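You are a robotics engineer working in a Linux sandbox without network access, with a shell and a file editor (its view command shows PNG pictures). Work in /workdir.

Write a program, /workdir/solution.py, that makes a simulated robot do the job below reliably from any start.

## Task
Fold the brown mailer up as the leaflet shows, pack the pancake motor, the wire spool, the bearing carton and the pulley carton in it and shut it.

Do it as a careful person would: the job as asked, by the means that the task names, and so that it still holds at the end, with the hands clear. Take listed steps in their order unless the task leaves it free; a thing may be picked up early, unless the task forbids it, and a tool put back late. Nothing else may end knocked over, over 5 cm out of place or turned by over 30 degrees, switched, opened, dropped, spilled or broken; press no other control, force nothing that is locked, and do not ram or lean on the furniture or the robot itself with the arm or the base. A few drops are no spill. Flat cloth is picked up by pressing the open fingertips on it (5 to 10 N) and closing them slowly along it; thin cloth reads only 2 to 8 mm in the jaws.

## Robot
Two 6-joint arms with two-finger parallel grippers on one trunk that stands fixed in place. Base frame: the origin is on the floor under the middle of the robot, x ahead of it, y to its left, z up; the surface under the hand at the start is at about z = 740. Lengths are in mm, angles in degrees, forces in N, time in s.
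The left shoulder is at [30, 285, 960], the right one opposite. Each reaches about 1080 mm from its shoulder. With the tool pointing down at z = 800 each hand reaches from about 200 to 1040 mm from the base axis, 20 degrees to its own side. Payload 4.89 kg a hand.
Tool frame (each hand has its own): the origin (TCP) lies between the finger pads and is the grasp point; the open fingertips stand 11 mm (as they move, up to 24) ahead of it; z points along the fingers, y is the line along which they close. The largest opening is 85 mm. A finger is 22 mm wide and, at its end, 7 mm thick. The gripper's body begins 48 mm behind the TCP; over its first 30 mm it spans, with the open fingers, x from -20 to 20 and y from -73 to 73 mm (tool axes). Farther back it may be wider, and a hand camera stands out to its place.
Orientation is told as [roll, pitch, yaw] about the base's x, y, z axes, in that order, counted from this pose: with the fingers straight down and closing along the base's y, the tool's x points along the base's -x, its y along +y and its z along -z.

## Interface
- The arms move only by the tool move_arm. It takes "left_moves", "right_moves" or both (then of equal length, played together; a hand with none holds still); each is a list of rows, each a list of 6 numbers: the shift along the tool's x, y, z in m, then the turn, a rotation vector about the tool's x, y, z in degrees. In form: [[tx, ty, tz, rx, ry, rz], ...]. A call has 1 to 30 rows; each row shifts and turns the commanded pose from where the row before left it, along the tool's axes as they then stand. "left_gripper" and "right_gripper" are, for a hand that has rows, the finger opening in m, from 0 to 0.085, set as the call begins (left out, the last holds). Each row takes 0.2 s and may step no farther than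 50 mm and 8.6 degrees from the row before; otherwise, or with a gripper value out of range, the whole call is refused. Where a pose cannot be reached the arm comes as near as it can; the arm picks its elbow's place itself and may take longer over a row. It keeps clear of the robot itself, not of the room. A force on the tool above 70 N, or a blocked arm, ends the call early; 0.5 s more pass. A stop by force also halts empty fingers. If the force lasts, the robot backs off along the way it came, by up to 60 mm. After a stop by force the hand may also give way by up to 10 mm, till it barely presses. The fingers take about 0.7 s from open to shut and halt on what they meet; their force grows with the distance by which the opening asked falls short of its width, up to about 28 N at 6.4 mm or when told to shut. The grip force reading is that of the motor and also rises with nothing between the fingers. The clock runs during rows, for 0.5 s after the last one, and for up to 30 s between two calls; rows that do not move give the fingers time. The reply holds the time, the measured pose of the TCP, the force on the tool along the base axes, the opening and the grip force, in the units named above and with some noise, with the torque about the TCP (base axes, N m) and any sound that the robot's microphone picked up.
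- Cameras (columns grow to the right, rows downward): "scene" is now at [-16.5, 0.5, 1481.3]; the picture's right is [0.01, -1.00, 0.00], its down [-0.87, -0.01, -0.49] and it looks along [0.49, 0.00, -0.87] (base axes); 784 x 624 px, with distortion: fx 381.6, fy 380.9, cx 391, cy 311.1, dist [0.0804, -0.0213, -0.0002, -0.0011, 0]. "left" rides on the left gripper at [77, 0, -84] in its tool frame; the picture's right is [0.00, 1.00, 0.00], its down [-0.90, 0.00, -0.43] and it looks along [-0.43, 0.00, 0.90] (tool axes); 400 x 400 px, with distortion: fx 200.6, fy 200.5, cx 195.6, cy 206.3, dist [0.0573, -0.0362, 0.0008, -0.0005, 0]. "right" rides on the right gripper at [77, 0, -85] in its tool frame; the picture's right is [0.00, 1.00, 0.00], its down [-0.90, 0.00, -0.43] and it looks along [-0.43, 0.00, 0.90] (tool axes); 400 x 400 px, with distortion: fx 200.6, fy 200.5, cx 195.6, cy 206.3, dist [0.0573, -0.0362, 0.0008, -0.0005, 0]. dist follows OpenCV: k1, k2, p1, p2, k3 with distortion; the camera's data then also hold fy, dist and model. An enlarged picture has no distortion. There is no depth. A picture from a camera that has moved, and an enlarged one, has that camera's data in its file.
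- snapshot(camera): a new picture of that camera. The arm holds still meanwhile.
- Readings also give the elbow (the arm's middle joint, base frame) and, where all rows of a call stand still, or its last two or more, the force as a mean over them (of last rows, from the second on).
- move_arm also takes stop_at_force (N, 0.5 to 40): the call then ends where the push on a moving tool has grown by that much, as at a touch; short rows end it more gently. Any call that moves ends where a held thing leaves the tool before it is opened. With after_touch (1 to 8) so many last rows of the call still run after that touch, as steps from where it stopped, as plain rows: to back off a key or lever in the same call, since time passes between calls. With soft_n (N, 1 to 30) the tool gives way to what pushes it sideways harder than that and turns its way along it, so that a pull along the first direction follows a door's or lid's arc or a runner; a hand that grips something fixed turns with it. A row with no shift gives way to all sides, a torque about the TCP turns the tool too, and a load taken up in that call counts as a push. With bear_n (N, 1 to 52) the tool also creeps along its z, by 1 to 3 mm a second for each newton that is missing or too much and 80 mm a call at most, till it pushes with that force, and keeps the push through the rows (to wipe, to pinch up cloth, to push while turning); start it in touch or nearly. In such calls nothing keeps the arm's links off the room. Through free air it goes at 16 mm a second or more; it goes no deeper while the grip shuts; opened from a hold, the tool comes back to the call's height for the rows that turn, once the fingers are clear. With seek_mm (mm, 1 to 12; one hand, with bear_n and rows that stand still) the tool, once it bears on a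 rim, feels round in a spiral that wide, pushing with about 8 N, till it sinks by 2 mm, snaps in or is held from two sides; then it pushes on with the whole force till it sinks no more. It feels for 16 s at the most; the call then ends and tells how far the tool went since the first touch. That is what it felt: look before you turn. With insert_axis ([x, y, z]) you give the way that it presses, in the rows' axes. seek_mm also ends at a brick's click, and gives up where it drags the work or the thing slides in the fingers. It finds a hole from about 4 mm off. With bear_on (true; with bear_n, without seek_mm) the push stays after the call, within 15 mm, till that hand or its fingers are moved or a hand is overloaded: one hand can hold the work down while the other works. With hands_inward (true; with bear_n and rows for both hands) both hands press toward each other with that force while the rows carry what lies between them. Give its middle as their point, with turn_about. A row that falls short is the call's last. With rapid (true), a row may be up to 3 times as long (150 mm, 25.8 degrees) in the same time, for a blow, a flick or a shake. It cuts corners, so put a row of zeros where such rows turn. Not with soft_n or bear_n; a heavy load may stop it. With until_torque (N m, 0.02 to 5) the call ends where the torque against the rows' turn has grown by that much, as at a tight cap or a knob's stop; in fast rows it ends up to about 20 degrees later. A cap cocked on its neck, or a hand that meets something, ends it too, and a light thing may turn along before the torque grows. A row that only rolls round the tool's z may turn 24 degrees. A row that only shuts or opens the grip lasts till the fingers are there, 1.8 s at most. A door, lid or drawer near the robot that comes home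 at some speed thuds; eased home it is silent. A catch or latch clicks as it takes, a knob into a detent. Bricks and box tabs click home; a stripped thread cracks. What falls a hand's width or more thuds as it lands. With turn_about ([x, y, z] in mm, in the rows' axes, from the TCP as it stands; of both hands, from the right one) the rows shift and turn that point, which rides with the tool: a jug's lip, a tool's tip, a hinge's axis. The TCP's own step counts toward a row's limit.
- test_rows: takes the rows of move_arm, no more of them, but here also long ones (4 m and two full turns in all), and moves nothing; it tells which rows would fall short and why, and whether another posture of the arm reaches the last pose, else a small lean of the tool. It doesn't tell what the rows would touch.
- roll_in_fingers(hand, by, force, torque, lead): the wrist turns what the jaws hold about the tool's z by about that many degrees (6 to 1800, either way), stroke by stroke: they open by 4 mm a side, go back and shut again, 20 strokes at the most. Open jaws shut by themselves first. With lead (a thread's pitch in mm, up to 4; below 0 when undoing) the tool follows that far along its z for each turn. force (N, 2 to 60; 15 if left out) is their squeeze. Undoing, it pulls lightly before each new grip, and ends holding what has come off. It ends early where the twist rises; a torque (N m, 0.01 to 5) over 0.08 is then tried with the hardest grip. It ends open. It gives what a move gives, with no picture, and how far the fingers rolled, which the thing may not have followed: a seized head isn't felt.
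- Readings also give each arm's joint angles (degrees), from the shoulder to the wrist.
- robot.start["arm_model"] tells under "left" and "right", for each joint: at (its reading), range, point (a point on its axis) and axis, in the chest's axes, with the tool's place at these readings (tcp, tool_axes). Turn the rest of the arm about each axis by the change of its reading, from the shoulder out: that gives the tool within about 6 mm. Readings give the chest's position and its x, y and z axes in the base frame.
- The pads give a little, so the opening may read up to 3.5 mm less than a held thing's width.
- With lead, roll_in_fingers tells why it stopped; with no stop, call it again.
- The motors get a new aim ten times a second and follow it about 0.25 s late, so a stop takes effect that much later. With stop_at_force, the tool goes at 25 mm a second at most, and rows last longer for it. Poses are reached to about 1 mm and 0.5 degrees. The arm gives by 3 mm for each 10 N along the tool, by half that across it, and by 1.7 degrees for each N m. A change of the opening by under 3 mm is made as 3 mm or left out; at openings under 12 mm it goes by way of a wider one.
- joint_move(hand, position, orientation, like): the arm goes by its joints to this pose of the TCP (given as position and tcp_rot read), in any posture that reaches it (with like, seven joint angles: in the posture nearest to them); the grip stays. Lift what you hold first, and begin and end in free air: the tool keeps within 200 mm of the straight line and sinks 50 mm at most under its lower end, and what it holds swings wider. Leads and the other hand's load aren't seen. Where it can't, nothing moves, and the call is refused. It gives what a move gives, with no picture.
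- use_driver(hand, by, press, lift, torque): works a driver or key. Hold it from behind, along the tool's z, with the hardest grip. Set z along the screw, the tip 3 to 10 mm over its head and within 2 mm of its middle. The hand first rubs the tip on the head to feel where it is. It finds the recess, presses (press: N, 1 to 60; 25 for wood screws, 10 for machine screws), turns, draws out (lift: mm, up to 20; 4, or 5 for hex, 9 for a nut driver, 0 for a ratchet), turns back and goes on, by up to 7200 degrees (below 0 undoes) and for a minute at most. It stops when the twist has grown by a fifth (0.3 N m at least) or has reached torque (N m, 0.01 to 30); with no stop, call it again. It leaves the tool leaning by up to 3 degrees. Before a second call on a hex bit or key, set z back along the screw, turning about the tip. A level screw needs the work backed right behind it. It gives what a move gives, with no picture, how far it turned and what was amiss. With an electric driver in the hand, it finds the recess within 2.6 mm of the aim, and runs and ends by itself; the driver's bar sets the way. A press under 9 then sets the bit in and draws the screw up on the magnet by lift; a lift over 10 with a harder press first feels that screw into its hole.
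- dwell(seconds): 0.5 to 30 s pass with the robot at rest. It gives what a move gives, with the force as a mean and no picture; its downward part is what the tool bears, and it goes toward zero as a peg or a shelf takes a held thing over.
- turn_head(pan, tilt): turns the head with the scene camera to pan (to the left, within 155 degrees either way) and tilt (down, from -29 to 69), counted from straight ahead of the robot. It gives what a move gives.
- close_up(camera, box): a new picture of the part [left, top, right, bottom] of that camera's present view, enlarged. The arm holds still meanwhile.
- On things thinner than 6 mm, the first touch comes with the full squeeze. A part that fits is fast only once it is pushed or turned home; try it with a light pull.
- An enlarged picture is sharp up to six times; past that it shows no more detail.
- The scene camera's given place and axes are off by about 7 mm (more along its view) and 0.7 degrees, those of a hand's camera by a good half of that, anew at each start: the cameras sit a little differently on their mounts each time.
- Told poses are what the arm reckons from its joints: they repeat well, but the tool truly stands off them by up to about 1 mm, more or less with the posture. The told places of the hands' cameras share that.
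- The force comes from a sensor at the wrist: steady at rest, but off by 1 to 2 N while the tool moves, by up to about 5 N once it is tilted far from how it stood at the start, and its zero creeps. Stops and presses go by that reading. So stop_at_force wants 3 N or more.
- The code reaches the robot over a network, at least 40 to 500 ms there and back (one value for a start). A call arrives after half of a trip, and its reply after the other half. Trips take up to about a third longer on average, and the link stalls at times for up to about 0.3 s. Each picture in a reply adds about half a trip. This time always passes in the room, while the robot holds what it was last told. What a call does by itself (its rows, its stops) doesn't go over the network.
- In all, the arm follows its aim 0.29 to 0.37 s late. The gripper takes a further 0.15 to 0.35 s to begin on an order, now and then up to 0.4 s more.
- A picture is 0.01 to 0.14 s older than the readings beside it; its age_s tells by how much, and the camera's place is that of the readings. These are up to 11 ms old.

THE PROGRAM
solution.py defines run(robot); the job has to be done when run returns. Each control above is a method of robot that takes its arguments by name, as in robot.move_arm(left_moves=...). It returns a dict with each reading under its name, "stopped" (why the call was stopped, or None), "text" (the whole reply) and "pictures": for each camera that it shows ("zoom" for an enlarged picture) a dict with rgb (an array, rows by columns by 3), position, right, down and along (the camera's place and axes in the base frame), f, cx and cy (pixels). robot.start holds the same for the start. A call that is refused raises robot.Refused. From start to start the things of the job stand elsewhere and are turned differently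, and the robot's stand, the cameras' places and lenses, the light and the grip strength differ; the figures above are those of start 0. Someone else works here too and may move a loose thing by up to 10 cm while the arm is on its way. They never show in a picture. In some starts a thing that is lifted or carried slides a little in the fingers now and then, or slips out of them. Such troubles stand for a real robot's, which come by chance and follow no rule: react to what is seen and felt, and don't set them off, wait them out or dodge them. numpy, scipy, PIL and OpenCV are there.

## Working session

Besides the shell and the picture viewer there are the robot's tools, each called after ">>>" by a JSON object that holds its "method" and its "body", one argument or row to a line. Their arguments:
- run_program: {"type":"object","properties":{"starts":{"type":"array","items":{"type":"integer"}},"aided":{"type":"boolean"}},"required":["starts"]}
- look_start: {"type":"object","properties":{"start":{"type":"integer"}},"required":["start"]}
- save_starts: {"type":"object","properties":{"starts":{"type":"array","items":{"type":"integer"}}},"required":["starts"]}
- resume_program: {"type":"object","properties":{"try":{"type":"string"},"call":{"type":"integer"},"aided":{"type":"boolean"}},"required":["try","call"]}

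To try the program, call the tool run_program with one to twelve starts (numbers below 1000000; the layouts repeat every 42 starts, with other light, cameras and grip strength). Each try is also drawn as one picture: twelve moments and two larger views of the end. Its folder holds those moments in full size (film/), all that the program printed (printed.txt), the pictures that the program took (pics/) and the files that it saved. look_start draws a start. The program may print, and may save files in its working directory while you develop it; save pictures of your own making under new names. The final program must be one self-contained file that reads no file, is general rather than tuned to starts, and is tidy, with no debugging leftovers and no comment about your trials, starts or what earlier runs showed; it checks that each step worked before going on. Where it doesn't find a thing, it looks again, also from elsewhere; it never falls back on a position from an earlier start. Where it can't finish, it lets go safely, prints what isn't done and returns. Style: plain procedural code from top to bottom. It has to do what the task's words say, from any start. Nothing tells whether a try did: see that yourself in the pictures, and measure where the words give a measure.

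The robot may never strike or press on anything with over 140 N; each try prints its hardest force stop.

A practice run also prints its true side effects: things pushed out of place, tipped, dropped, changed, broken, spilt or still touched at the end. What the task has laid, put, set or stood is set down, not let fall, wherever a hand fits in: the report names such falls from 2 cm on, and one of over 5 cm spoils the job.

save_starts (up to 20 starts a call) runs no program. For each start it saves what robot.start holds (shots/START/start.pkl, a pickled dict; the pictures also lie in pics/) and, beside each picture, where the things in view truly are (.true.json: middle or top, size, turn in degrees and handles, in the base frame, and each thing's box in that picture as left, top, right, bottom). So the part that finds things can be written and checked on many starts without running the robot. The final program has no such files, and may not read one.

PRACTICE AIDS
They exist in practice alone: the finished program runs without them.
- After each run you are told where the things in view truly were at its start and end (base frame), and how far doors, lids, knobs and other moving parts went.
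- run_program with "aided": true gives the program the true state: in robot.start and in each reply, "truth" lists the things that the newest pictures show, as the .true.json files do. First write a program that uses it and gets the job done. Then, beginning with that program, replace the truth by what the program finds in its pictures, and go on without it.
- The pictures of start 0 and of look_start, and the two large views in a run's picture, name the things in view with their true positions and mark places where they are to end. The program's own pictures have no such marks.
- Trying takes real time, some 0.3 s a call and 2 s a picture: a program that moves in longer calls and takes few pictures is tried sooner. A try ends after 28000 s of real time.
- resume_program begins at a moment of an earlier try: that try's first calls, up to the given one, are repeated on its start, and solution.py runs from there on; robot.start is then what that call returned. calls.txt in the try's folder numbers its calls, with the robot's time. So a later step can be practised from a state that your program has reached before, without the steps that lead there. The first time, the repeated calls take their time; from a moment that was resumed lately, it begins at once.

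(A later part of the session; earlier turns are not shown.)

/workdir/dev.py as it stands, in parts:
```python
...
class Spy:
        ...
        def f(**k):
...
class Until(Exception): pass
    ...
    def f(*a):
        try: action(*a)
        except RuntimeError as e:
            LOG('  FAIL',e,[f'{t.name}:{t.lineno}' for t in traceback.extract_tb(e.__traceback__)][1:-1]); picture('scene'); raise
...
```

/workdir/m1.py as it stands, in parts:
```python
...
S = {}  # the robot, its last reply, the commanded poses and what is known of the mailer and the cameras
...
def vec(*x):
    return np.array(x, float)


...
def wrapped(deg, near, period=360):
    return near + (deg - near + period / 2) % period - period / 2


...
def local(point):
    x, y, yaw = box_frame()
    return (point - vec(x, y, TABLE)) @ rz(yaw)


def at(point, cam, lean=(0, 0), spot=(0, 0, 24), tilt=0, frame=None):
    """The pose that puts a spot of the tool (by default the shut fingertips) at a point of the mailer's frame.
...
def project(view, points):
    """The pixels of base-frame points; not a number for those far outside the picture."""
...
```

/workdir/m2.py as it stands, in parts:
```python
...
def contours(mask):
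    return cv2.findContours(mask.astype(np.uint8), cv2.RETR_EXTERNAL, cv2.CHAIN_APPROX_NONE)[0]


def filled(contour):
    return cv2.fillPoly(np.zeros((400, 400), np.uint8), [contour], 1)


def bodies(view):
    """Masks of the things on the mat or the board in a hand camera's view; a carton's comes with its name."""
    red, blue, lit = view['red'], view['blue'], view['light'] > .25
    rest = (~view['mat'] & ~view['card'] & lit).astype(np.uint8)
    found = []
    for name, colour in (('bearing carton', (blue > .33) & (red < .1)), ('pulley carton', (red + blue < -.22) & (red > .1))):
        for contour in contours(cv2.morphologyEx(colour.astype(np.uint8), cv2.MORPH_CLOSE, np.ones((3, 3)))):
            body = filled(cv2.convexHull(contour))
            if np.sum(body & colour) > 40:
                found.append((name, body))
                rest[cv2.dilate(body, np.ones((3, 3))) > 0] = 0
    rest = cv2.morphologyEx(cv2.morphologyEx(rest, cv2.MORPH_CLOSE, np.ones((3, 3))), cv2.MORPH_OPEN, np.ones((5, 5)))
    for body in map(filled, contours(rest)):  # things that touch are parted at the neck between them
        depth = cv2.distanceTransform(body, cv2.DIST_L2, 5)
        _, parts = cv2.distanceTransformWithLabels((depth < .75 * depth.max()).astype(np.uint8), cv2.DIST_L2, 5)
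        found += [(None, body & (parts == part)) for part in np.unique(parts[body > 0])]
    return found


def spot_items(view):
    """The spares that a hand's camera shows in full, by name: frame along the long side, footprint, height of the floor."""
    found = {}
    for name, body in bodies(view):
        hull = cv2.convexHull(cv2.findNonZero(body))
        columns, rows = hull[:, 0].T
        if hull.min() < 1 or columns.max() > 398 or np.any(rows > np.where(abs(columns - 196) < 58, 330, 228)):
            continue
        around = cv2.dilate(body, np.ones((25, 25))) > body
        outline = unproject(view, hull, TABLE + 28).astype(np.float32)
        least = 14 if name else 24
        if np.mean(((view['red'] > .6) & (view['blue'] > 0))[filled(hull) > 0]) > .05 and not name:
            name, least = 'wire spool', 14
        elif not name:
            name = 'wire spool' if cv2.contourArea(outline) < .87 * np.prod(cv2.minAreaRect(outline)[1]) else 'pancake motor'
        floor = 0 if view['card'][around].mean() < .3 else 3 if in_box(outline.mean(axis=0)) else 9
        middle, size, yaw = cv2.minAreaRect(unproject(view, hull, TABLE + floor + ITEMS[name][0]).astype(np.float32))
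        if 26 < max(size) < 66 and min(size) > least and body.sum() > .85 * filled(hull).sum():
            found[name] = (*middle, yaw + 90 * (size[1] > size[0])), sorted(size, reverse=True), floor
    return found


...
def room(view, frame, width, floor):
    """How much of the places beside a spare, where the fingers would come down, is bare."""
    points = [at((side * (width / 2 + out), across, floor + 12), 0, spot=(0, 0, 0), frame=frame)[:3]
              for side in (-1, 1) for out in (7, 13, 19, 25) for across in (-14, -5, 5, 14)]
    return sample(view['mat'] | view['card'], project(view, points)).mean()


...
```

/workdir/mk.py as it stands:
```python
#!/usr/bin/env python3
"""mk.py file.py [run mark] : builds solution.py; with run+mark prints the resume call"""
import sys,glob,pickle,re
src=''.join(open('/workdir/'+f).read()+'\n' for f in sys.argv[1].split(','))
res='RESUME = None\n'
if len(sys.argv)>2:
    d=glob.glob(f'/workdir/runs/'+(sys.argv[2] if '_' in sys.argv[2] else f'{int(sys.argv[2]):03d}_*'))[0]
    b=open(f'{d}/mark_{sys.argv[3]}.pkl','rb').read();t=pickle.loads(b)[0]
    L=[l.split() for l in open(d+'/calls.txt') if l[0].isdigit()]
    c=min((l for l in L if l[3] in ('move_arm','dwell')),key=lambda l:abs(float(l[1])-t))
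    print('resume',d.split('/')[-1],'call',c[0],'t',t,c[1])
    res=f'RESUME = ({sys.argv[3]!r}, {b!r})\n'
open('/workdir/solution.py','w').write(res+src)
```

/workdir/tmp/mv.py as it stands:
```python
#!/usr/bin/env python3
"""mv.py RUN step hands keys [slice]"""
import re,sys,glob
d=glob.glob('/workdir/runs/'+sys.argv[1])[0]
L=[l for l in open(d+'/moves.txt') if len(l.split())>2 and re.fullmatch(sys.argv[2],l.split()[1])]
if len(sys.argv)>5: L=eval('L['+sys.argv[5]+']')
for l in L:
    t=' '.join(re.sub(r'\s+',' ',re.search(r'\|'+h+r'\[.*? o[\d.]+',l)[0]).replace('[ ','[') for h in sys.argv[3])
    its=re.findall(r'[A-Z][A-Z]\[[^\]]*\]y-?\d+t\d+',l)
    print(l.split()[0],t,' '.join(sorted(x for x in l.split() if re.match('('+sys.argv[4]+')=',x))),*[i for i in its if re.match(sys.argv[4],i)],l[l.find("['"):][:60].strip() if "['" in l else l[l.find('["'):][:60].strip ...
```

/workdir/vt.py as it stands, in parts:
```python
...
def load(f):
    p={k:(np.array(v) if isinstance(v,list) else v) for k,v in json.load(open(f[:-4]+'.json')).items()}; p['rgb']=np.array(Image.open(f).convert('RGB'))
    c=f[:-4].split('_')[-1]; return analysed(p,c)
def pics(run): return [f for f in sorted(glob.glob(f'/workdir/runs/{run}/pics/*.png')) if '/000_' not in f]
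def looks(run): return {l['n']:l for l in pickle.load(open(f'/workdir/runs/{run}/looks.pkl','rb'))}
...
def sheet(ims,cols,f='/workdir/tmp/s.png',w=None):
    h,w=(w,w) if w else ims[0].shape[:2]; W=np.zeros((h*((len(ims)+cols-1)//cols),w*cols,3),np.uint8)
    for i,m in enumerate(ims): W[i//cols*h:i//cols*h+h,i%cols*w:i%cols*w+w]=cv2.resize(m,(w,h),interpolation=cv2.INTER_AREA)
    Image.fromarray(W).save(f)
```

```bash
cd /workdir && cat > tmp/spt.py <<'EOF'
import sys,re
exec(open('/workdir/vt.py').read())
def truth(run):
    s=int(run.split('start')[1]); d=json.load(open(f'/workdir/shots/{s}/pics/000_scene.true.json'))
    return {t['name']:t for t in (d if isinstance(d,list) else d['things'])}
AB={'wire spool':'WS','bearing carton':'BC','pancake motor':'PM','pulley carton':'PC'}
for run in sys.argv[1:]:
    T=truth(run); LK=looks(run); P=pics(run); print(run)
    for n in [int(m) for m in re.findall(r'spot#(\d+)',open(f'/workdir/runs/{run}/log.txt').read())]:
        l=LK[max([k for k in LK if k<=n] or [min(LK)])]; S.update(fix=l['fix'],box=dict(l['box']))
        v=load(P[n-1]); f=spot_items(v); s=f' {n} h{v["position"][2]-740:.0f}'
        for k,(fr,size,floor) in f.items():
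            t=T[k]; e=vec(fr[0]-t['centre'][0],fr[1]-t['centre'][1],0 if k=='wire spool' else wrapped(fr[2]-t['yaw'],0,90))
            s+=f' {AB[k]}{size[0]:.0f}x{size[1]:.0f}f{floor}' +(f'({e[0]:.0f},{e[1]:.0f},{e[2]:.0f})' if np.hypot(*e[:2])<60 else f'@{local(vec(*fr))[:2].round()}')
        print(s)
EOF
python3 tmp/spt.py 040_start17 039_start14 039_start2 039_start7 040_start0 040_start5
```

```text
040_start17
 29 h275 BC46x30f9(0,-1,-0) PC46x29f9(-2,3,-0) WS43x42f9(0,-1,0) PM43x42f9(-4,-2,0)
 30 h275 BC51x36f9(1,4,1) WS45x44f9(0,0,0) PM46x42f9(-2,5,0)
 31 h185 WS44x43f9(1,-0,0)
 34 h275 BC46x30f9(0,-1,-0) PC46x28f9(-2,2,-0) PM43x42f9(-4,-2,-1)
 35 h186 BC46x30f9(0,-0,0) PC48x28f9(-2,3,0) PM41x41f9(-4,-3,-0)
 38 h276 BC48x31f9(29,-10,-3) PC46x28f9(-2,2,-0) PM43x42f9(-4,-2,0)
 39 h277 BC54x34f9(30,-5,-3) WS45x44f3@[ 7. 23.] PM46x43f9(-2,5,1)
 40 h276 BC46x33f9(27,-12,-3) PC47x26f9(-12,-2,-31) PM43x41f9(-5,-6,0)
 41 h186 BC47x29f9(30,-9,-2) PC45x29f9(-0,2,0) PM41x41f9(-2,-3,0)
 44 h276 BC48x31f9(29,-9,-2) PC46x28f9(-2,2,-0) PM43x42f9(-4,-2,-1)
 45 h277 BC54x34f9(30,-5,-3) WS44x44f3@[ 7. 23.] PM46x43f9(-2,5,0)
 46 h276 BC46x33f9(27,-11,-3) PC45x26f9(-12,-2,-31) PM42x42f9(-5,-6,-0)
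 47 h186 BC46x29f9(30,-9,-2) PC46x29f9(-0,1,-2) PM41x41f9(-3,-3,1)
039_start14
 31 h276 BC45x30f9(1,1,0) PC44x28f9(0,3,-0) WS44x43f9(-1,1,0) PM44x42f9(-3,-1,0)
 32 h186 WS44x44f9(1,0,0) PM41x41f9(2,-3,-0)
 35 h278 BC45x29f9(1,0,-1) PC44x28f9(-0,3,-0) PM44x42f9(-3,-1,0)
 36 h186 BC46x29f9(1,1,-1) PC48x28f9(0,4,-0) PM40x40f9(-3,-1,-1)
 39 h277 PC45x27f9(-1,3,-3) PM43x42f9(-3,-1,0)
 40 h187 PM41x41f9(-0,1,-0)
 43 h277 PC44x28f9(-1,3,-3)
 44 h187 PC43x29f9(0,1,0)
039_start2
 31 h287 BC46x30f9(-0,1,-1) PC45x30f9(-0,2,-2) WS44x43f9(-1,0,0) PM43x42f9(-2,-2,-1)
 32 h198 WS44x43f9(1,0,0) PM42x41f9(2,-3,-0)
 35 h287 BC46x30f9(-0,1,-2) PC44x29f9(-0,2,-1) PM43x43f9(-2,-2,-1)
 36 h198 BC47x29f9(-0,1,0) PC48x28f9(-1,3,0) PM41x40f9(-4,-2,0)
 39 h287 PC45x29f9(-0,2,-2) PM43x42f9(-2,-2,-1)
 40 h197 PM41x40f9(-1,-1,-1)
 43 h287 PC45x29f9(-0,1,-1)
 44 h197 PC42x29f9(-1,0,-1)
039_start7
 29 h283 BC46x29f9(-2,-2,0) PC42x28f9(-1,-1,1) PM43x43f9(-4,-1,0) WS45x44f9(-1,0,0)
 30 h193 BC49x35f9(1,-4,-0) PM46x41f9(-1,-2,1) WS44x44f9(-0,-0,0)
 35 h283 BC46x29f9(-1,-2,1) PC43x29f9(-0,-0,1) PM43x43f9(-4,-0,0) WS45x44f9(-16,8,0)
 36 h193 BC49x34f9(0,-4,1) PM46x41f9(-2,-2,-0) WS44x44f9(-16,7,0)
 39 h283 BC46x29f9(-1,-2,0) PC42x29f9(-0,-0,1) PM43x43f9(-4,-0,1)
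 40 h193 BC46x29f9(-0,-1,0) PC48x28f9(1,2,1) PM42x41f9(-4,2,0)
 43 h282 PC42x29f9(-1,-1,1) PM43x43f9(-4,-0,1)
 44 h192 PM41x41f9(-0,0,1)
 47 h282 PC42x29f9(-1,-1,1)
 48 h192 PC42x29f9(-0,0,1)
040_start0
 29 h280 BC47x30f9(-1,-2,-0) PC43x17f9(8,-3,-16) PM43x42f9(-5,-3,0) WS43x43f9(-2,-1,0)
 30 h190 PM41x40f9(-1,-4,-0) WS44x44f9(-1,-0,0)
 33 h280 BC47x30f9(-1,-2,0) PC43x16f9(-11,-1,18) PM42x42f9(-4,-3,-0)
 34 h190 BC46x29f9(-1,0,-0) PC48x28f9(-0,3,0) PM41x41f9(-5,0,-0)
 37 h280 PC43x16f9(-11,-1,18) PM43x42f9(-4,-3,0)
 38 h190 PM41x40f9(-0,0,-0)
 41 h282 PC41x15f9(-8,0,7)
 42 h192 PC43x27f9(-1,-0,-1)
040_start5
 34 h279 BC46x31f9(-1,-0,1) PC44x31f9(-0,2,0) PM43x42f9(-5,0,-1) WS44x42f9(-0,2,0)
 35 h188 PM41x41f9(-1,-2,-1) WS44x43f9(1,1,0)
 38 h278 BC46x31f9(-1,-0,0) PC43x31f9(0,2,-1) PM43x42f9(-5,1,-0)
 39 h189 BC46x29f9(1,0,0) PC48x29f9(2,4,0) PM41x41f9(-4,2,-0)
 42 h279 PC43x31f9(-0,2,-1) PM43x42f9(-5,1,-1)
 43 h280 BC55x30f3@[ 10. -21.] PM43x43f9(-3,7,1) WS45x44f3@[ 5. 24.]
 44 h189 PM41x41f9(0,1,-0)
 47 h279 PC43x31f9(0,2,-0)
 48 h189 PC43x27f9(1,1,0)
```

```bash
cd /workdir && cat > tmp/spv.py <<'EOF'
import sys,re
exec(open('/workdir/vt.py').read())
ims=[]
for a in sys.argv[1:]:
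    run,n=a.split(':'); n=int(n); LK=looks(run); l=LK[max([k for k in LK if k<=n] or [min(LK)])]; S.update(fix=l['fix'],box=dict(l['box']))
    v=load(pics(run)[n-1]); im=cv2.resize(v['rgb'],None,fx=2,fy=2,interpolation=cv2.INTER_CUBIC)
    for name,b in bodies(v):
        c=contours(cv2.resize(b.astype(np.uint8),None,fx=2,fy=2,interpolation=cv2.INTER_NEAREST))
        cv2.drawContours(im,c,-1,(255,0,255) if name else (255,0,0),1)
    ims.append(im)
sheet(ims,min(len(ims),2 if len(ims)<5 else 3),w=700 if len(ims)<5 else 520)
EOF
python3 tmp/spv.py 040_start0:41 040_start17:40
```

```text
(no output)
```

View /workdir/tmp/s.png

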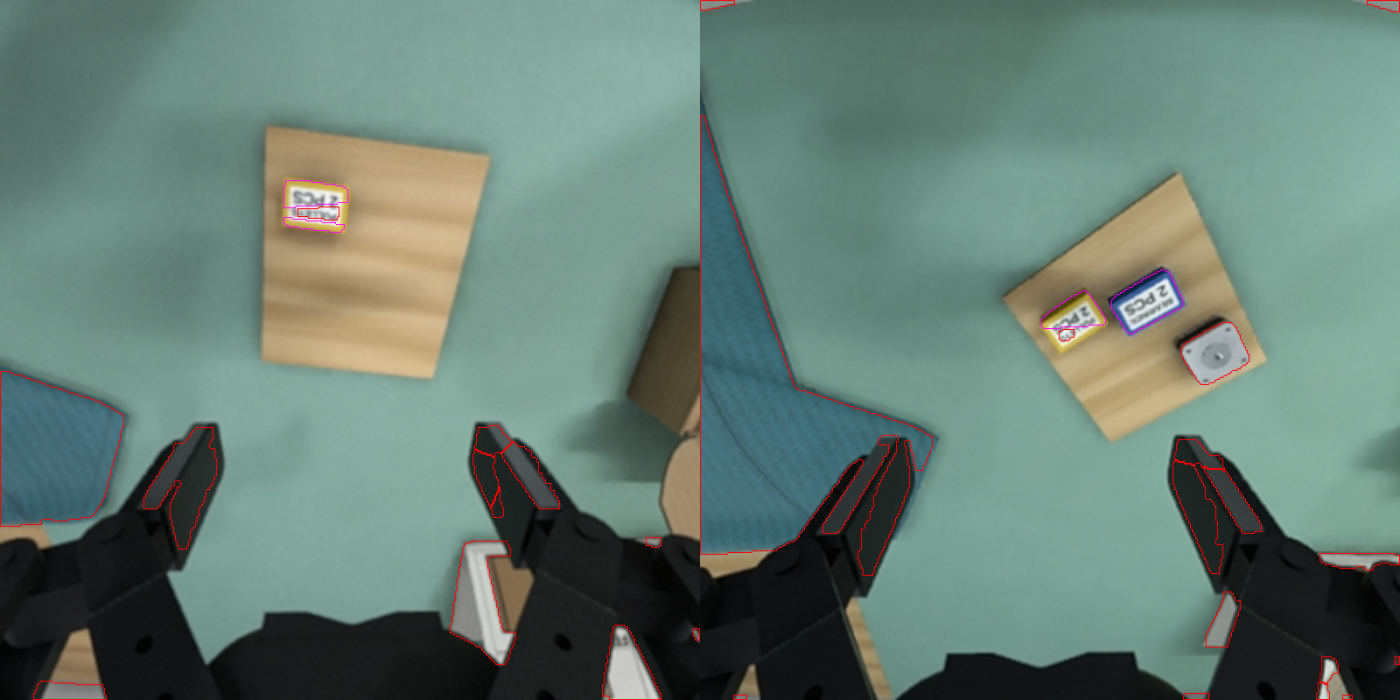

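```bash
cd /workdir && python3 - <<'EOF'
import json,collections
c=collections.defaultdict(list)
for s in range(20):
    d=json.load(open(f'shots/{s}/pics/000_scene.true.json'))
    for t in (d if isinstance(d,list) else d['things']):
        if 'mailer' not in t['name']: c[t['name']].append((s,[int(x) for x in t['centre'][:2]],t.get('size')))
for k,v in c.items(): print(k,len(v),v[0][2],'x',min(a[1][0] for a in v),max(a[1][0] for a in v),'y',min(a[1][1] for a in v),max(a[1][1] for a in v))
EOF
python3 - <<'EOF'
from PIL import Image
W=Image.new('RGB',(392*5,312*4))
for s in range(20): W.paste(Image.open(f'/workdir/shots/{s}/pics/000_scene.png').convert('RGB').crop((130,100,784,620)).resize((392,312)),(s%5*392,s//5*312))
W.save('/workdir/tmp/s.png')
EOF
```

```text
pancake motor 20 [42.0, 42.0, 30.0] x 368 451 y -177 -123
wire spool 20 [44.0, 44.0, 18.0] x 374 444 y -249 -194
bearing carton 20 [46.0, 30.0, 18.0] x 293 371 y -193 -118
pulley carton 20 [42.0, 28.0, 20.0] x 305 374 y -256 -186
spares board 11 [150.0, 170.0, 9.0] x 347 399 y -203 -159
teal t-shirt 1 None x 486 486 y -746 -746
```

View /workdir/tmp/s.png

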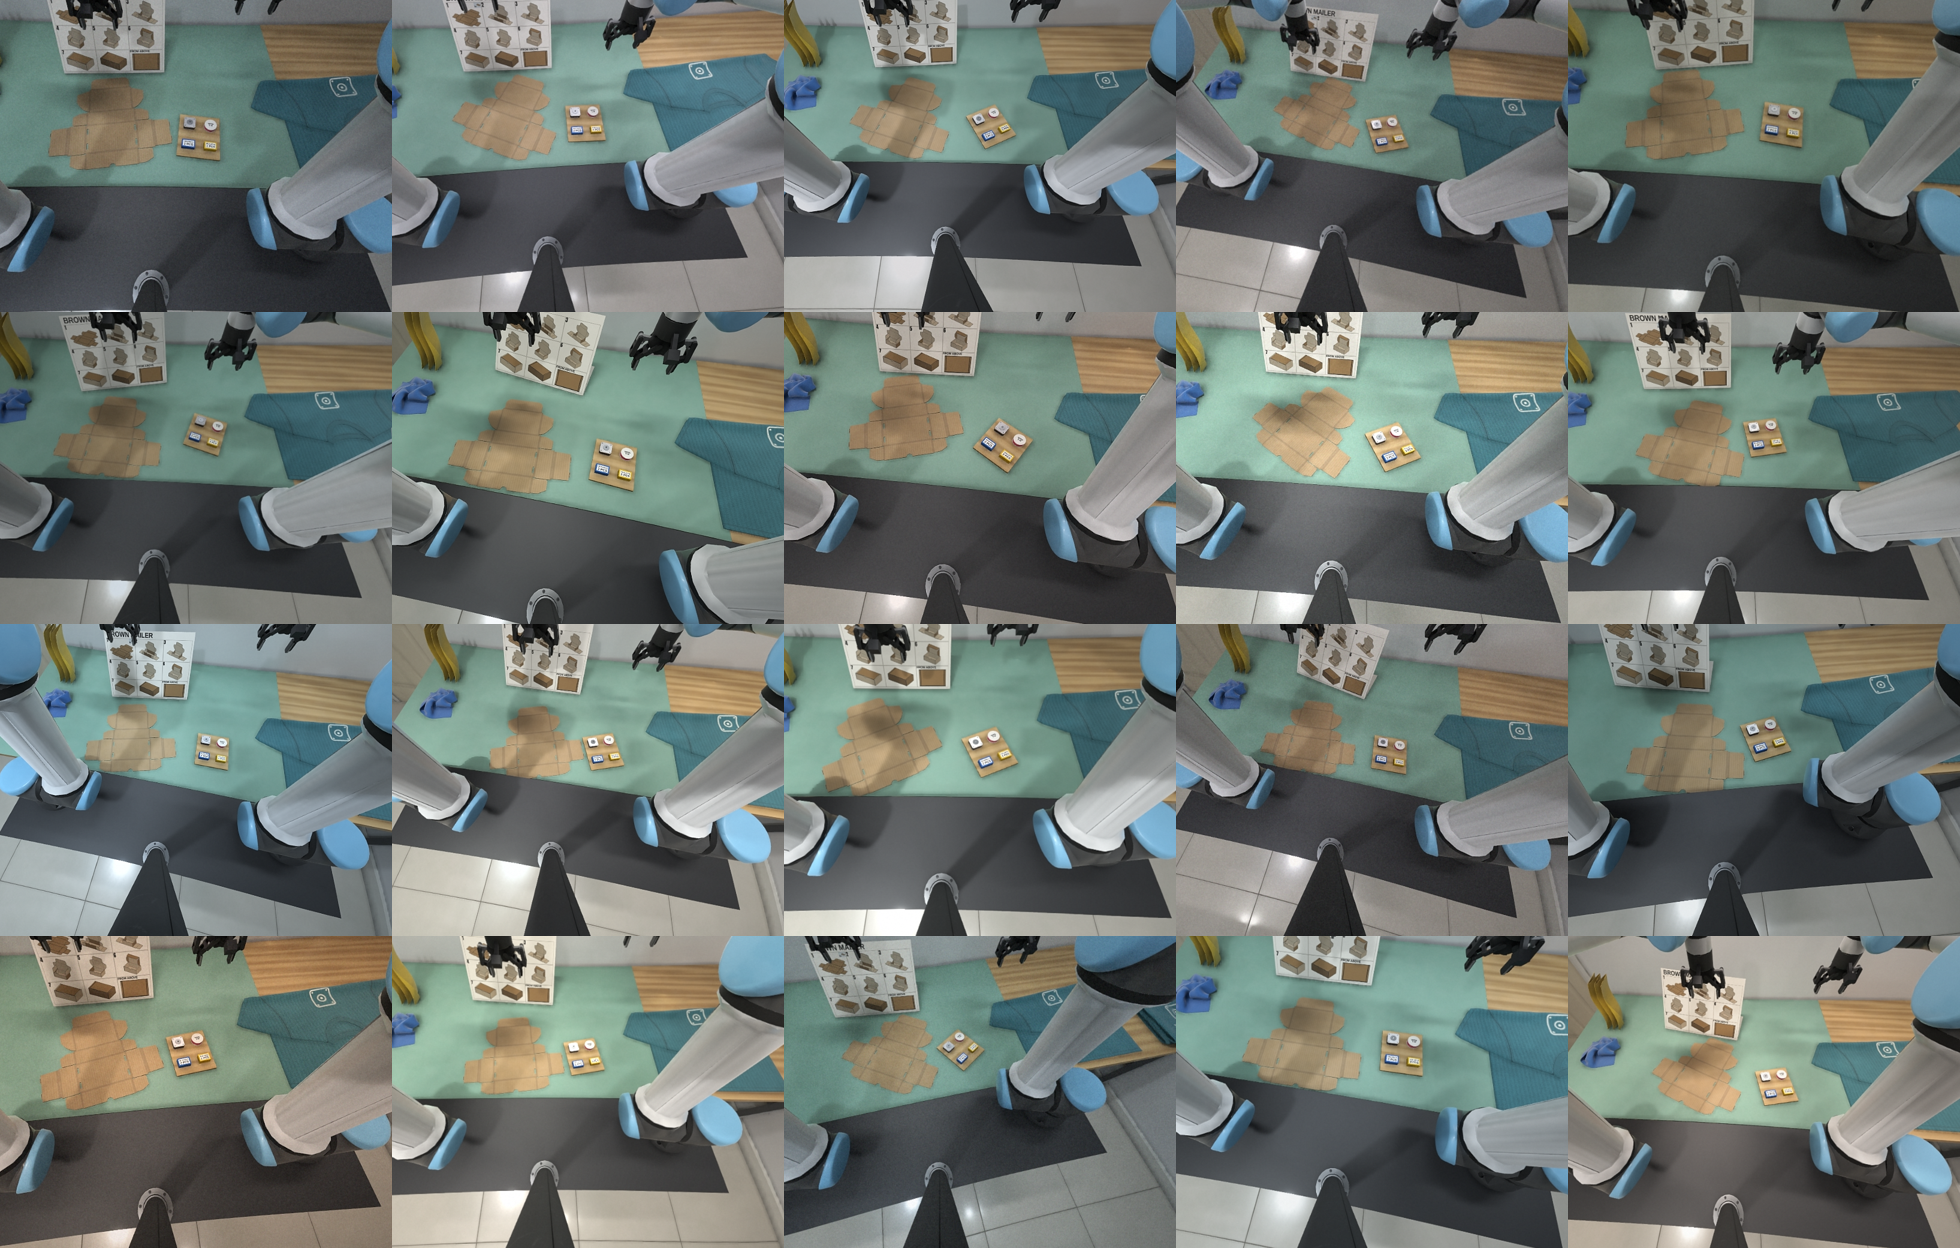

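```bash
cd /workdir && python3 - <<'EOF'
s=open('m2.py').read()
a=s.index("        for contour in contours(cv2.morphologyEx(colour"); b=s.index("    rest = cv2.morphologyEx(cv2.morphologyEx(rest")
s=s[:a]+'''        for contour in contours(cv2.dilate(colour.astype(np.uint8), np.ones((11, 11)))):  # its rim may be seen in pieces
            rim = filled(contour) & colour
            if rim.sum() > 40:
                found.append((name, filled(cv2.convexHull(cv2.findNonZero(rim)))))
                rest[cv2.dilate(found[-1][1], np.ones((3, 3))) > 0] = 0
'''+s[b:]
s=s.replace('''        around = cv2.dilate(body, np.ones((25, 25))) > body
''','''        around = cv2.dilate(body, np.ones((25, 25))) > body
        if (view['mat'] | view['card'])[around].mean() < .45:
            continue
''')
open('m2.py','w').write(s)
EOF
python3 tmp/spt.py 040_start17 040_start0 032_start1 032_start3 032_start4 032_start6 032_start19 039_start7
```

```text
040_start17
 29 h275 BC46x30f9(0,-1,-0) PC46x29f9(-2,3,-0) WS43x42f9(0,-1,0) PM43x42f9(-4,-2,0)
 30 h275 BC51x36f9(1,4,1) WS45x44f9(0,0,0) PM46x42f9(-2,5,0)
 31 h185 WS44x43f9(1,-0,0)
 34 h275 BC46x30f9(0,-1,-0) PC46x28f9(-2,2,-0) PM43x42f9(-4,-2,-1)
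 35 h186 BC46x30f9(0,-0,0) PC48x28f9(-2,3,0) PM41x41f9(-4,-3,-0)
 38 h276 BC48x31f9(29,-10,-3) PC46x28f9(-2,2,-0) PM43x42f9(-4,-2,0)
 39 h277 BC54x34f9(30,-5,-3) WS45x44f3@[ 7. 23.] PM46x43f9(-2,5,1)
 40 h276 BC46x33f9(27,-12,-3) PC47x26f9(-12,-2,-31) PM43x41f9(-5,-6,0)
 41 h186 BC47x29f9(30,-9,-2) PC45x29f9(-0,2,0) PM41x41f9(-2,-3,0)
 44 h276 BC48x31f9(29,-9,-2) PC46x28f9(-2,2,-0) PM43x42f9(-4,-2,-1)
 45 h277 BC54x34f9(30,-5,-3) WS44x44f3@[ 7. 23.] PM46x43f9(-2,5,0)
 46 h276 BC46x33f9(27,-11,-3) PC45x26f9(-12,-2,-31) PM42x42f9(-5,-6,-0)
 47 h186 BC46x29f9(30,-9,-2) PC46x29f9(-0,1,-2) PM41x41f9(-3,-3,1)
040_start0
 29 h280 BC47x30f9(-1,-2,-0) PC42x29f9(-1,-0,0) PM43x42f9(-5,-3,0) WS43x43f9(-2,-1,0)
 30 h190 PM41x40f9(-1,-4,-0) WS44x44f9(-1,-0,0)
 33 h280 BC47x30f9(-1,-2,0) PC41x28f9(-1,-0,0) PM42x42f9(-4,-3,-0)
 34 h190 BC46x29f9(-1,0,-0) PC48x28f9(-0,3,0) PM41x41f9(-5,0,-0)
 37 h280 PC42x29f9(-1,-1,0) PM43x42f9(-4,-3,0)
 38 h190 PM41x40f9(-0,0,-0)
 41 h282 PC41x29f9(-1,-0,1)
 42 h192 PC43x27f9(-1,-0,-1)Traceback (most recent call last):
  File "/workdir/tmp/spt.py", line 8, in <module>
    T=truth(run); LK=looks(run); P=pics(run); print(run)
                     ~~~~~^^^^^
  File "<string>", line 11, in looks
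FileNotFoundError: [Errno 2] No such file or directory: '/workdir/runs/032_start1/looks.pkl'
```

```bash
cd /workdir && sed -i "s|T=truth(run); LK=looks(run);|T=truth(run); LK=looks(run) if not run.startswith('032') else {0:dict(fix={c:np.zeros(6) for c in ('scene',L,R)},box=dict(x=400,y=200,yaw=-90))};|" tmp/spt.py && python3 tmp/spt.py 032_start1 032_start3 032_start4 032_start6 032_start19 039_start7
```

```text
032_start1
 8 h280 BC47x33f9(1,4,1) PC42x32f9(0,5,-1) PM45x42f9(-1,2,1) WS45x43f9(-2,4,0)
 9 h189 PM42x41f9(-0,0,-1) WS45x44f9(-1,3,0)
 11 h279 BC47x33f9(1,4,-0) PM45x42f9(-1,2,1)
 12 h189 BC47x30f9(-1,3,-0) PC48x28f9(-2,6,-0) PM41x41f9(-5,2,-0)
 14 h279 PC43x32f9(0,5,-1) PM44x42f9(-1,2,0)
 15 h189 PM41x41f9(-3,-2,-1)
 17 h279
 18 h278 WS47x46f3@[ 50. -15.]
 19 h278 PC46x28f9(-0,3,0)
 20 h187 PC43x28f9(-4,-1,-1)
032_start3
 8 h279 PC43x32f9(-4,-1,0) WS43x43f9(-6,-2,0) PM42x42f9(-5,-4,-1)
 9 h190 WS44x43f9(-5,-2,0) PM41x40f9(-3,-5,-0)
 11 h279 PC43x32f9(-4,-1,0) PM42x42f9(-5,-4,-1)
 12 h279 WS44x43f3@[48. -6.] PM43x42f9(-5,2,0)
 13 h279 BC52x31f9(-4,-5,-0) PC45x29f9(-5,-4,-1) PM46x42f9(-7,-6,-1)
 14 h189 BC46x29f9(-4,-3,0) PC48x28f9(-6,-0,0) PM41x40f9(-8,-5,0)
 16 h279 PC43x32f9(-4,-1,0) PM43x42f9(-5,-4,-1)
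 17 h190 PM40x40f9(2,-4,-0)
 19 h280 PC43x32f9(-4,-1,0)
 20 h191 PC42x29f9(2,-4,0)
032_start4
 8 h280 BC45x30f9(8,1,0) PC42x29f9(9,4,1) PM42x41f9(3,1,1) WS43x42f9(5,5,0)
 9 h190 PM39x39f9(5,-5,0) WS42x41f9(6,3,0)
 11 h280 BC45x30f9(8,1,0) PC42x29f9(9,5,-0) PM41x41f9(3,1,0)
 12 h190 BC44x28f9(7,2,-0) PC45x27f9(9,8,0) PM39x39f9(-1,3,-0)
 14 h280 PC42x29f9(9,5,-0) PM41x41f9(3,1,1)
 15 h189 PM39x38f9(-1,5,1)
 17 h279 PC42x29f9(9,5,0)
 18 h190 PC41x28f9(-1,6,-0)
032_start6
 8 h279 BC46x31f9(4,-2,-1) PC41x31f9(4,2,-1) PM43x42f9(-1,-3,-1) WS43x42f9(-1,2,0)
 9 h189 PM39x39f9(-1,-6,-1) WS42x41f9(-0,2,0)
 11 h280 BC45x31f9(4,-1,-1) PC41x31f9(4,2,-0) PM43x42f9(-1,-4,-1)
 12 h189 BC44x27f9(-0,2,-0) PC46x27f9(0,7,0) PM39x38f9(-8,1,-0)
 14 h279 PC41x31f9(4,1,-1) PM43x42f9(-1,-4,-1)
 15 h189 PM40x38f9(-2,-1,-1)
 17 h279 PC41x31f9(4,2,-0)
 18 h189 PC40x27f9(-2,-1,-1)
032_start19
 8 h280 PC44x32f9(-3,-2,-0) WS44x44f9(-5,-3,0) PM44x43f9(-5,-5,-1)
 9 h190 WS44x43f9(-5,-3,0) PM41x40f9(-3,-7,-0)
 11 h280 PC44x32f9(-3,-2,0) PM44x43f9(-5,-5,-1)
 12 h280 PM46x43f9(-5,2,-0) WS45x43f3@[ 39. -23.]
 13 h280 BC48x29f9(-4,-8,-0) PC43x28f9(-4,-5,-0) PM46x43f9(-7,-8,-1)
 14 h190 BC46x29f9(-4,-4,-1) PC48x28f9(-4,0,-1) PM43x40f9(-8,-4,-1)
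 16 h280 PC44x32f9(-2,-2,-0) PM45x43f9(-5,-4,-0)
 17 h190 PM41x40f9(4,-4,-0)
 19 h280 PC44x32f9(-2,-2,-1)
 20 h191 PC42x28f9(4,-3,0)
039_start7
 29 h283 BC46x29f9(-2,-2,0) PC42x28f9(-0,-1,1) PM43x43f9(-4,-1,0) WS45x44f9(-1,0,0)
 30 h193 BC49x35f9(1,-4,-0) PM46x41f9(-1,-2,1) WS44x44f9(-0,-0,0)
 35 h283 BC46x29f9(-1,-2,1) PC43x29f9(-0,-0,1) PM43x43f9(-4,-0,0) WS45x44f9(-16,8,0)
 36 h193 BC49x34f9(0,-4,1) PM46x41f9(-2,-2,-0) WS44x44f9(-16,7,0)
 39 h283 BC46x29f9(-1,-2,0) PC42x29f9(-0,-0,1) PM43x43f9(-4,-0,1)
 40 h193 BC46x29f9(-0,-1,0) PC48x28f9(1,2,1) PM42x41f9(-4,2,0)
 43 h282 PC42x29f9(-1,-1,1) PM43x43f9(-4,-0,1)
 44 h192 PM41x41f9(-0,0,1)
 47 h282 PC43x29f9(-1,-1,1)
 48 h192 PC42x29f9(-0,0,1)
```

```bash
cd /workdir && python3 mock.py 17 2>&1 | tail -12; ./mk.py m1.py,m2.py,dev.py 040_start17 ws
```

```text
   MOCK sideR 714 {'arms': (10, 'body', 'finger', 10)}
   MOCK rollR 742 {'right finger~right inner': 2}
   MOCK sideL 714 {'arms': (10, 'finger', 'body', 10)}
   MOCK tuck 974 {'left cam~left wing': -17}
   MOCK tuck 977 {'left cam~left wing': -5}
   MOCK shut 1011 {'left body~tuck': 1}
   MOCK shut 1013 {'left body~tuck': -4}
   MOCK shut 1014 {'left finger~tuck': -15}
   MOCK shut 1016 {'left body~tuck': -5}
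   MOCK shut 1018 {'left finger~lid': -11, 'left finger~tuck': -5}
The mailer is folded, packed and shut.
total time 578 calls 261
resume 040_start17 call 217 t 424.4 424.4
```

>>> {"method": "resume_program", "body": {
  "try": "040_start17",
  "call": 217,
  "aided": true
}}

```text
start 17: the program ran to its end; ended at 747 s after 172 calls; force stops 0; side effects: none; picture: runs/041_start17/film.png
truly, at the start (base frame, mm): brown mailer middle [382.0, 129.0, 741.0], turned -121.0 degrees; pancake motor middle [401.0, -146.0, 764.0], turned -56.0 degrees; brown mailer inside top [385.0, 127.0, 743.0], turned -121.0 degrees; wire spool middle [443.0, -209.0, 758.0], turned -56.0 degrees; bearing carton middle [331.0, -193.0, 758.0], turned -56.0 degrees; pulley carton middle [374.0, -256.0, 759.0], turned -56.0 degrees; mailer leaflet middle [768.0, 152.0, 873.0], turned -95.0 degrees; brown mailer left lid wing middle [581.0, 128.0, 741.0], turned to 0.0 degrees (shut 90.0, open 0.0); brown mailer left back ear middle [514.0, 183.0, 741.0], turned to 0.0 degrees (shut 90.0, open 0.0); brown mailer lid middle [527.0, 41.0, 741.0], turned to -0.0 degrees (shut 90.0, open 0.0); brown mailer tuck flap middle [595.0, -1.0, 741.0], turned to -0.0 degrees (shut 90.0, open 0.0); brown mailer left inner wall middle [480.0, 288.0, 741.0], turned to 0.0 degrees (shut 90.0, open 0.0); brown mailer left wall top middle [463.0, 261.0, 741.0], turned to 0.0 degrees (shut 90.0, open 0.0); brown mailer left outer wall middle [446.0, 234.0, 741.0], turned to -0.0 degrees (shut 90.0, open 0.0); brown mailer back wall middle [455.0, 85.0, 741.0], turned to -0.0 degrees (shut 90.0, open 0.0); spares board middle [387.0, -201.0, 744.0], turned -56.0 degrees
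truly, at the end (base frame, mm): brown mailer middle [413.0, 172.0, 741.0], turned -91.0 degrees; spares board middle [387.0, -201.0, 744.0], turned -56.0 degrees; brown mailer left wall top middle [414.0, 263.0, 799.0], turned to 93.0 degrees (shut 90.0, open 0.0); brown mailer right wall top middle [412.0, 82.0, 800.0], turned to 89.5 degrees (shut 90.0, open 0.0); brown mailer left outer wall middle [414.0, 266.0, 771.0], turned to 89.5 degrees (shut 90.0, open 0.0); brown mailer left lid wing middle [415.0, 254.0, 776.0], turned to 91.7 degrees (shut 90.0, open 0.0); brown mailer left inner wall middle [414.0, 259.0, 771.0], turned to 86.2 degrees (shut 90.0, open 0.0); brown mailer right outer wall middle [412.0, 79.0, 771.0], turned to 89.5 degrees (shut 90.0, open 0.0); brown mailer right inner wall middle [412.0, 86.0, 771.0], turned to 89.8 degrees (shut 90.0, open 0.0); brown mailer right lid wing middle [413.0, 91.0, 776.0], turned to 92.5 degrees (shut 90.0, open 0.0); blue shop towel middle [520.0, 677.0, 754.0], its own corners [[543.0, 669.0, 741.0], [576.0, 736.0, 743.0], [553.0, 695.0, 761.0], [436.0, 594.0, 741.0]], 29% lying open; brown mailer lid middle [414.0, 172.0, 797.0], turned to 91.5 degrees (shut 90.0, open 0.0); brown mailer back wall middle [469.0, 172.0, 771.0], turned to 90.9 degrees (shut 90.0, open 0.0); brown mailer tuck flap middle [360.0, 173.0, 769.0], turned to 88.1 degrees (shut 90.0, open 0.0); brown mailer front wall middle [356.0, 173.0, 770.0], turned to 89.3 degrees (shut 90.0, open 0.0)
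truly, parts that move: brown mailer left lid wing turns from 90 (shut) to 0 (open) degrees: 0 at the start, 0 to 155.5 on the way, 91.7 at the end; brown mailer left back ear turns from 90 (shut) to 0 (open) degrees: 0 at the start, -78.9 to 151.1 on the way, 89.5 at the end; brown mailer lid turns from 90 (shut) to 0 (open) degrees: -0 at the start, -73.9 to 91.5 on the way, 91.5 at the end; brown mailer tuck flap turns from 90 (shut) to 0 (open) degrees: -0 at the start, -10.2 to 115 on the way, 88.1 at the end; brown mailer left inner wall turns from 90 (shut) to 0 (open) degrees: 0 at the start, 0 to 108.2 on the way, 86.2 at the end; brown mailer left wall top turns from 90 (shut) to 0 (open) degrees: 0 at the start, 0 to 99.3 on the way, 93 at the end; brown mailer left outer wall turns from 90 (shut) to 0 (open) degrees: -0 at the start, -0 to 90.5 on the way, 89.5 at the end; brown mailer back wall turns from 90 (shut) to 0 (open) degrees: -0 at the start, -0 to 162.1 on the way, 90.9 at the end
Trying to pack the bearing carton: it is no longer where it was.
The mailer is folded, packed and shut.
```

```bash
cd /workdir && cut -c1-170 runs/041_start17/log.txt | head -60; python3 tmp/mv.py 041_start17 'bc' r 'BC|PC'
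```

```text
== resume 424
== ws 424
  spot#1 [42.4 41.2]f9e[-0.3 -0.1  0. ]
  spot#2 [44.1 43. ]f9e[ 1.  -0.1  0. ]
  spot#3 [44.3 43. ]f9e[0.2 0.2 0. ]
  look#4 q0.90 d[-0.7 -0.6 -0.3] err[-1.4 -0.8  0.1] front=90 back=87 lid=-32 tuck=9
== bc 451
  spot#6 [45.7 29.8]f9e[ 0.3 -0.6  0.2]
  spot#7 [46.3 29.8]f9e[ 0.8 -0.   0. ]
  spot#8
  FAIL it is no longer where it was ['pack:901', 'take:870']
== let 459
== see 466
  look#10 q0.90 d[ 0.9 -0.5  0.5] err[-0.5 -1.3  0.5] front=87/90 back=89 lid=-35/-37 tuck=9/10
== bc 474
  spot#11 [47.6 31. ]f9e[-0.5 -1.1  1.1]
  spot#12 [46.3 28.6]f9e[ 0.4 -0.6  0.7]
  spot#13 [51.4 30.4]f9e[-1.5  1.2 -0. ]
  !! 497.4 ["stopped in row 5 (right hand): the force on the tool changed by as much as was asked; the commanded pose now lies on the row's line, as far along as t"]
  spot#14 [49.4 37.6]f0e[-3.5 -5.7 -0.3]
  spot#15 [46.8 30. ]f0e[ 0.1 -0.4 -0.3]
  spot#16 [46.7 37.1]f0e[-3.1 -2.5 -0.5]
  look#17 q0.90 d[-0.8  0.6 -0.5] err[-1.4 -0.7  0. ] front=90/90 back=87 lid=-32 tuck=9
== pm 525
  spot#19 [43.  41.6]f9e[-4.  -1.8  0.4]
  spot#20 [40.9 40.1]f9e[0.  0.  0.3]
  spot#21 [40.3 40.1]f9e[-4.4 -2.8  0. ]
  look#22 q0.89 d[-0.2 -0.3 -0.1] err[-1.5 -1.  -0.1] front=90 back=87 lid=-31 tuck=9
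== pc 553
  spot#24 [45.6 28.4]f9e[-1.8  2.4  0.1]
  spot#25 [42.8 27.6]f9e[-0.   0.1 -0.1]
  spot#26 [47.9 28.7]f9e[-2.   2.5  0.5]
  !! 576.1 ["stopped in row 5 (right hand): the force on the tool changed by as much as was asked; the commanded pose now lies on the row's line, as far along as t"]
  spot#27 [46.7 34.1]f0e[ -8.3 -13.6  23. ]
  spot#28 [42.3 28.9]f0e[ 0.3 -1.6 -0.1]
  spot#29 [42.7 28.1]f0e[ 0.9 -1.  -0.6]
  spot#30 [42.3 36.6]f0e[-3.1 -3.4  1.7]
  look#31 q0.89 d[-0.7  0.2  0.5] err[-1.2 -0.8 -0.6] front=90 back=87 lid=-31 tuck=9
  !! 603.7 ["stopped in row 4 (right hand): the force on the tool changed by as much as was asked; the commanded pose now lies on the row's line, as far along as t"]
== wingL 607
  look#33 q0.88 d[-3.8 -0.2  0.1] err[-1.   1.  -0.5] front=90 back=90/91 lid=-28/-29 tuck=6/8 LW=96/92
== wingR 642
  look#34 q0.96 d[-2.7 -0.6 -0.3] err[-0.7 -1.6  0.2] front=90 back=90/91 lid=-28/-29 tuck=7/8 RW=96/92
== tuck 673
  look#35 q0.96 d[-0.3  0.7 -0.4] err[-1.  -0.8 -0.2] front=90/90 back=91/91 lid=-28/-29 tuck=7/8
== lid 697
  look#36 q0.98 d[ 1.7 -0.4 -0.6] err[-0.3 -2.2  0.2] front=90/90 back=91/91 lid=35/35 tuck=63/64
== shut 715
  look#37 q0.98 d[-0.8  0.9 -0.1] err[-1.1 -1.3  0.1] front=89/89 back=90/91 lid=89/92 tuck=88/88
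== let 740
453.3 |r[199.9 -19. 151.8] F[-0.5 0.3 -0.4] o50.4  BC[363.1 -88.   18. ]y-56t0 PC[426.2 -45.   19. ]y-56t0 
455.1 |r[349.7 -31.4 183.1] F[-1.2 -0.3 -0.9] o85.1  BC[363.1 -88.   18. ]y-56t0 PC[426.2 -45.   19. ]y-56t0 
457.3 |r[320.7 -23.3 92.7] F[-0.9 0.1 -0.7] o85.1  BC[363.1 -88.   18. ]y-56t0 PC[426.2 -45.   19. ]y-56t0 
459.1 |r[362.8 -86.7 66.5] F[-0.7 0.3 -0.1] o85.1  BC[371.1 -60.   18. ]y-57t0 PC[426.2 -45.   19. ]y-56t0 
476.6 |r[199.7 -18.8 162.4] F[-0.3 -0.1 -0.6] o85.1  BC[370.2 -62.8  18. ]y-58t0 PC[425.3 -49.3  19. ]y-56t0 
478.5 |r[348.8 -35. 183.3] F[-1. -0.1 -0.7] o85.1  BC[370.2 -62.8  18. ]y-58t0 PC[425.3 -49.3  19. ]y-56t0 
480.7 |r[329.9 1.5 92.5] F[-0.7 -0.1 -0.5] o85.1  BC[370.2 -62.8  18. ]y-58t0 PC[425.3 -49.3  19. ]y-56t0 
484.5 |r[370.7 -61.9 66.6] F[-1.1 -0.2 -0.9] o85.1  BC[370.2 -62.8  18. ]y-58t0 PC[425.3 -49.3  19. ]y-56t0 
486.7 |r[370.7 -61.8 56. ] F[-1. -0.3 -0.7] o46.5  BC[370.2 -62.8  18. ]y-58t0 PC[425.3 -49.3  19. ]y-56t0 
489.2 |r[370.7 -61.5 14.3] F[-1.2 -0.1 -0.4] o46.5  BC[370.2 -62.8  18. ]y-58t0 PC[425.3 -49.3  19. ]y-56t0 
491.2 |r[370.7 -61.6 11.5] F[-1. 0.1 -0.3] o29.9  BC[370.2 -61.8  18. ]y-58t0 PC[425.3 -49.3  19. ]y-56t0 
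492.3 |r[370.4 -62.6 47.6] F[-0.7 -0.1 -1.6] o29.9  BC[370.2 -62.8  54. ]y-58t0 PC[425.3 -49.3  19. ]y-56t0 
494.4 |r[171.6 -10. 47.4] F[-0.6 0.5 -1.5] o29.9  BC[170.6 -10.   54. ]y-58t0 PC[425.3 -49.3  19. ]y-56t0 
497.4 |r[172.3 -9.8 2.4] F[-1.5 0.7 0. ] o29.9  BC[171.6 -10.    9. ]y-58t0 PC[425.3 -49.3  19. ]y-56t0 ["stopped in row 5 (right hand): the force on the tool chang
499.2 |r[172.3 -9.8 3.8] F[-0.7 0.1 -0.8] o42.1  BC[171.6 -10.    9. ]y-58t0 PC[425.3 -49.3  19. ]y-56t0 
500.4 |r[172.2 -9. 73.3] F[-0.6 -0.1 -1.2] o42.1  BC[171.6 -10.    9. ]y-58t0 PC[425.3 -49.3  19. ]y-56t0 
503.1 |r[349. -34.1 184.7] F[-1.2 0.1 -1.2] o85.1  BC[171.6 -10.    9. ]y-58t0 PC[425.3 -49.3  19. ]y-56t0 
505.5 |r[136.6 52.7 93.6] F[-1.1 0.2 -0.6] o85.1  BC[171.6 -10.    9. ]y-58t0 PC[425.3 -49.3  19. ]y-56t0 
507.3 |r[172. -9.9 58.8] F[-1. 0.1 -0.3] o85.1  BC[171.6 -10.    9. ]y-58t0 PC[425.3 -49.3  19. ]y-56t0 
509.5 |r[172.1 -9.9 51.5] F[-0.8 -0.2 0. ] o64.4  BC[171.6 -10.    9. ]y-58t0 PC[425.3 -49.3  19. ]y-56t0 
512.0 |r[171.9 -9.5 9.9] F[-0.9 -0.7 0.2] o64.4  BC[171.6 -10.    9. ]y-58t0 PC[425.3 -49.3  19. ]y-56t0 
514.1 |r[171.9 -9.5 6.2] F[-0.6 -0.3 0. ] o46.0  BC[172.6 -10.    9. ]y-58t0 PC[425.3 -49.3  19. ]y-56t0 
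515.1 |r[172.1 -9.4 51.2] F[-0.9 -0.1 -0.8] o46.0  BC[172.6 -10.   54. ]y-58t0 PC[425.3 -49.3  19. ]y-56t0 
516.8 |r[185.1 -9.5 51.1] F[-1.6 0.1 -0.6] o46.0  BC[184.6 -10.1  54. ]y-89t0 PC[425.3 -49.3  19. ]y-56t0 
519.2 |r[5.7 -21.7 51.7] F[-0.3 0.1 -0.9] o46.0  BC[  5.3 -21.7  54. ]y-90t0 PC[426.3 -44.9  19. ]y-56t0 
521.8 |r[5.9 -21.8 9.2] F[-0.4 -0.7 1.4] o46.0  BC[  6.3 -21.7  12. ]y-90t0 PC[426.3 -44.9  19. ]y-56t0 
523.4 |r[5.9 -21.8 10.4] F[-0.6 -0.6 0.2] o53.1  BC[  6.3 -21.7  12. ]y-90t0 PC[426.3 -44.9  19. ]y-56t0 
525.3 |r[6.2 -21.1 111.7] F[-0.7 0.1 -1.4] o53.1  BC[  6.3 -21.7  12. ]y-90t0 PC[426.3 -44.9  19. ]y-56t0 
```

```bash
cd /workdir && cat > tmp/room.py <<'EOF'
import sys,re
exec(open('/workdir/vt.py').read())
ims=[]
for a in sys.argv[1:]:
    run,n,name=a.split(':'); n=int(n); LK=looks(run); l=LK[max([k for k in LK if k<=n] or [min(LK)])]; S.update(fix=l['fix'],box=dict(l['box']))
    name={'WS':'wire spool','BC':'bearing carton','PM':'pancake motor','PC':'pulley carton'}[name]
    v=load(pics(run)[n-1]); im=v['rgb'].copy(); im[~(v['mat']|v['card'])]=(255,0,255)
    im=cv2.resize(im//2+v['rgb']//2,None,fx=2,fy=2,interpolation=cv2.INTER_NEAREST)
    it=spot_items(v).get(name)
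    if it:
      (x,y,yaw),size,floor=it
      for turn in (0,90):
        fr=(x,y,yaw+turn); w=size[turn==90]; print(a,turn,room(v,fr,w,floor))
        for p in project(v,[at((side * (w / 2 + out), across, floor + 12), 0, spot=(0, 0, 0), frame=fr)[:3] for side in (-1, 1) for out in (7, 13, 19, 25) for across in (-14, -5, 5, 14)]):
            cv2.circle(im,(int(p[0]*2),int(p[1]*2)),2,(0,0,255) if turn else (255,0,0),-1)
    ims.append(im)
sheet(ims,min(len(ims),3),w=600)
EOF
python3 tmp/room.py 041_start17:25:PC 041_start17:12:BC 041_start17:21:PM; P=$(ls runs/041_start17/pics/*.png | grep -v 000_ | wc -l); echo $P
```

```text
041_start17:25:PC 0 0.9375
041_start17:25:PC 90 1.0
041_start17:12:BC 0 0.8125
041_start17:12:BC 90 1.0
041_start17:21:PM 0 1.0
041_start17:21:PM 90 0.875
37
```

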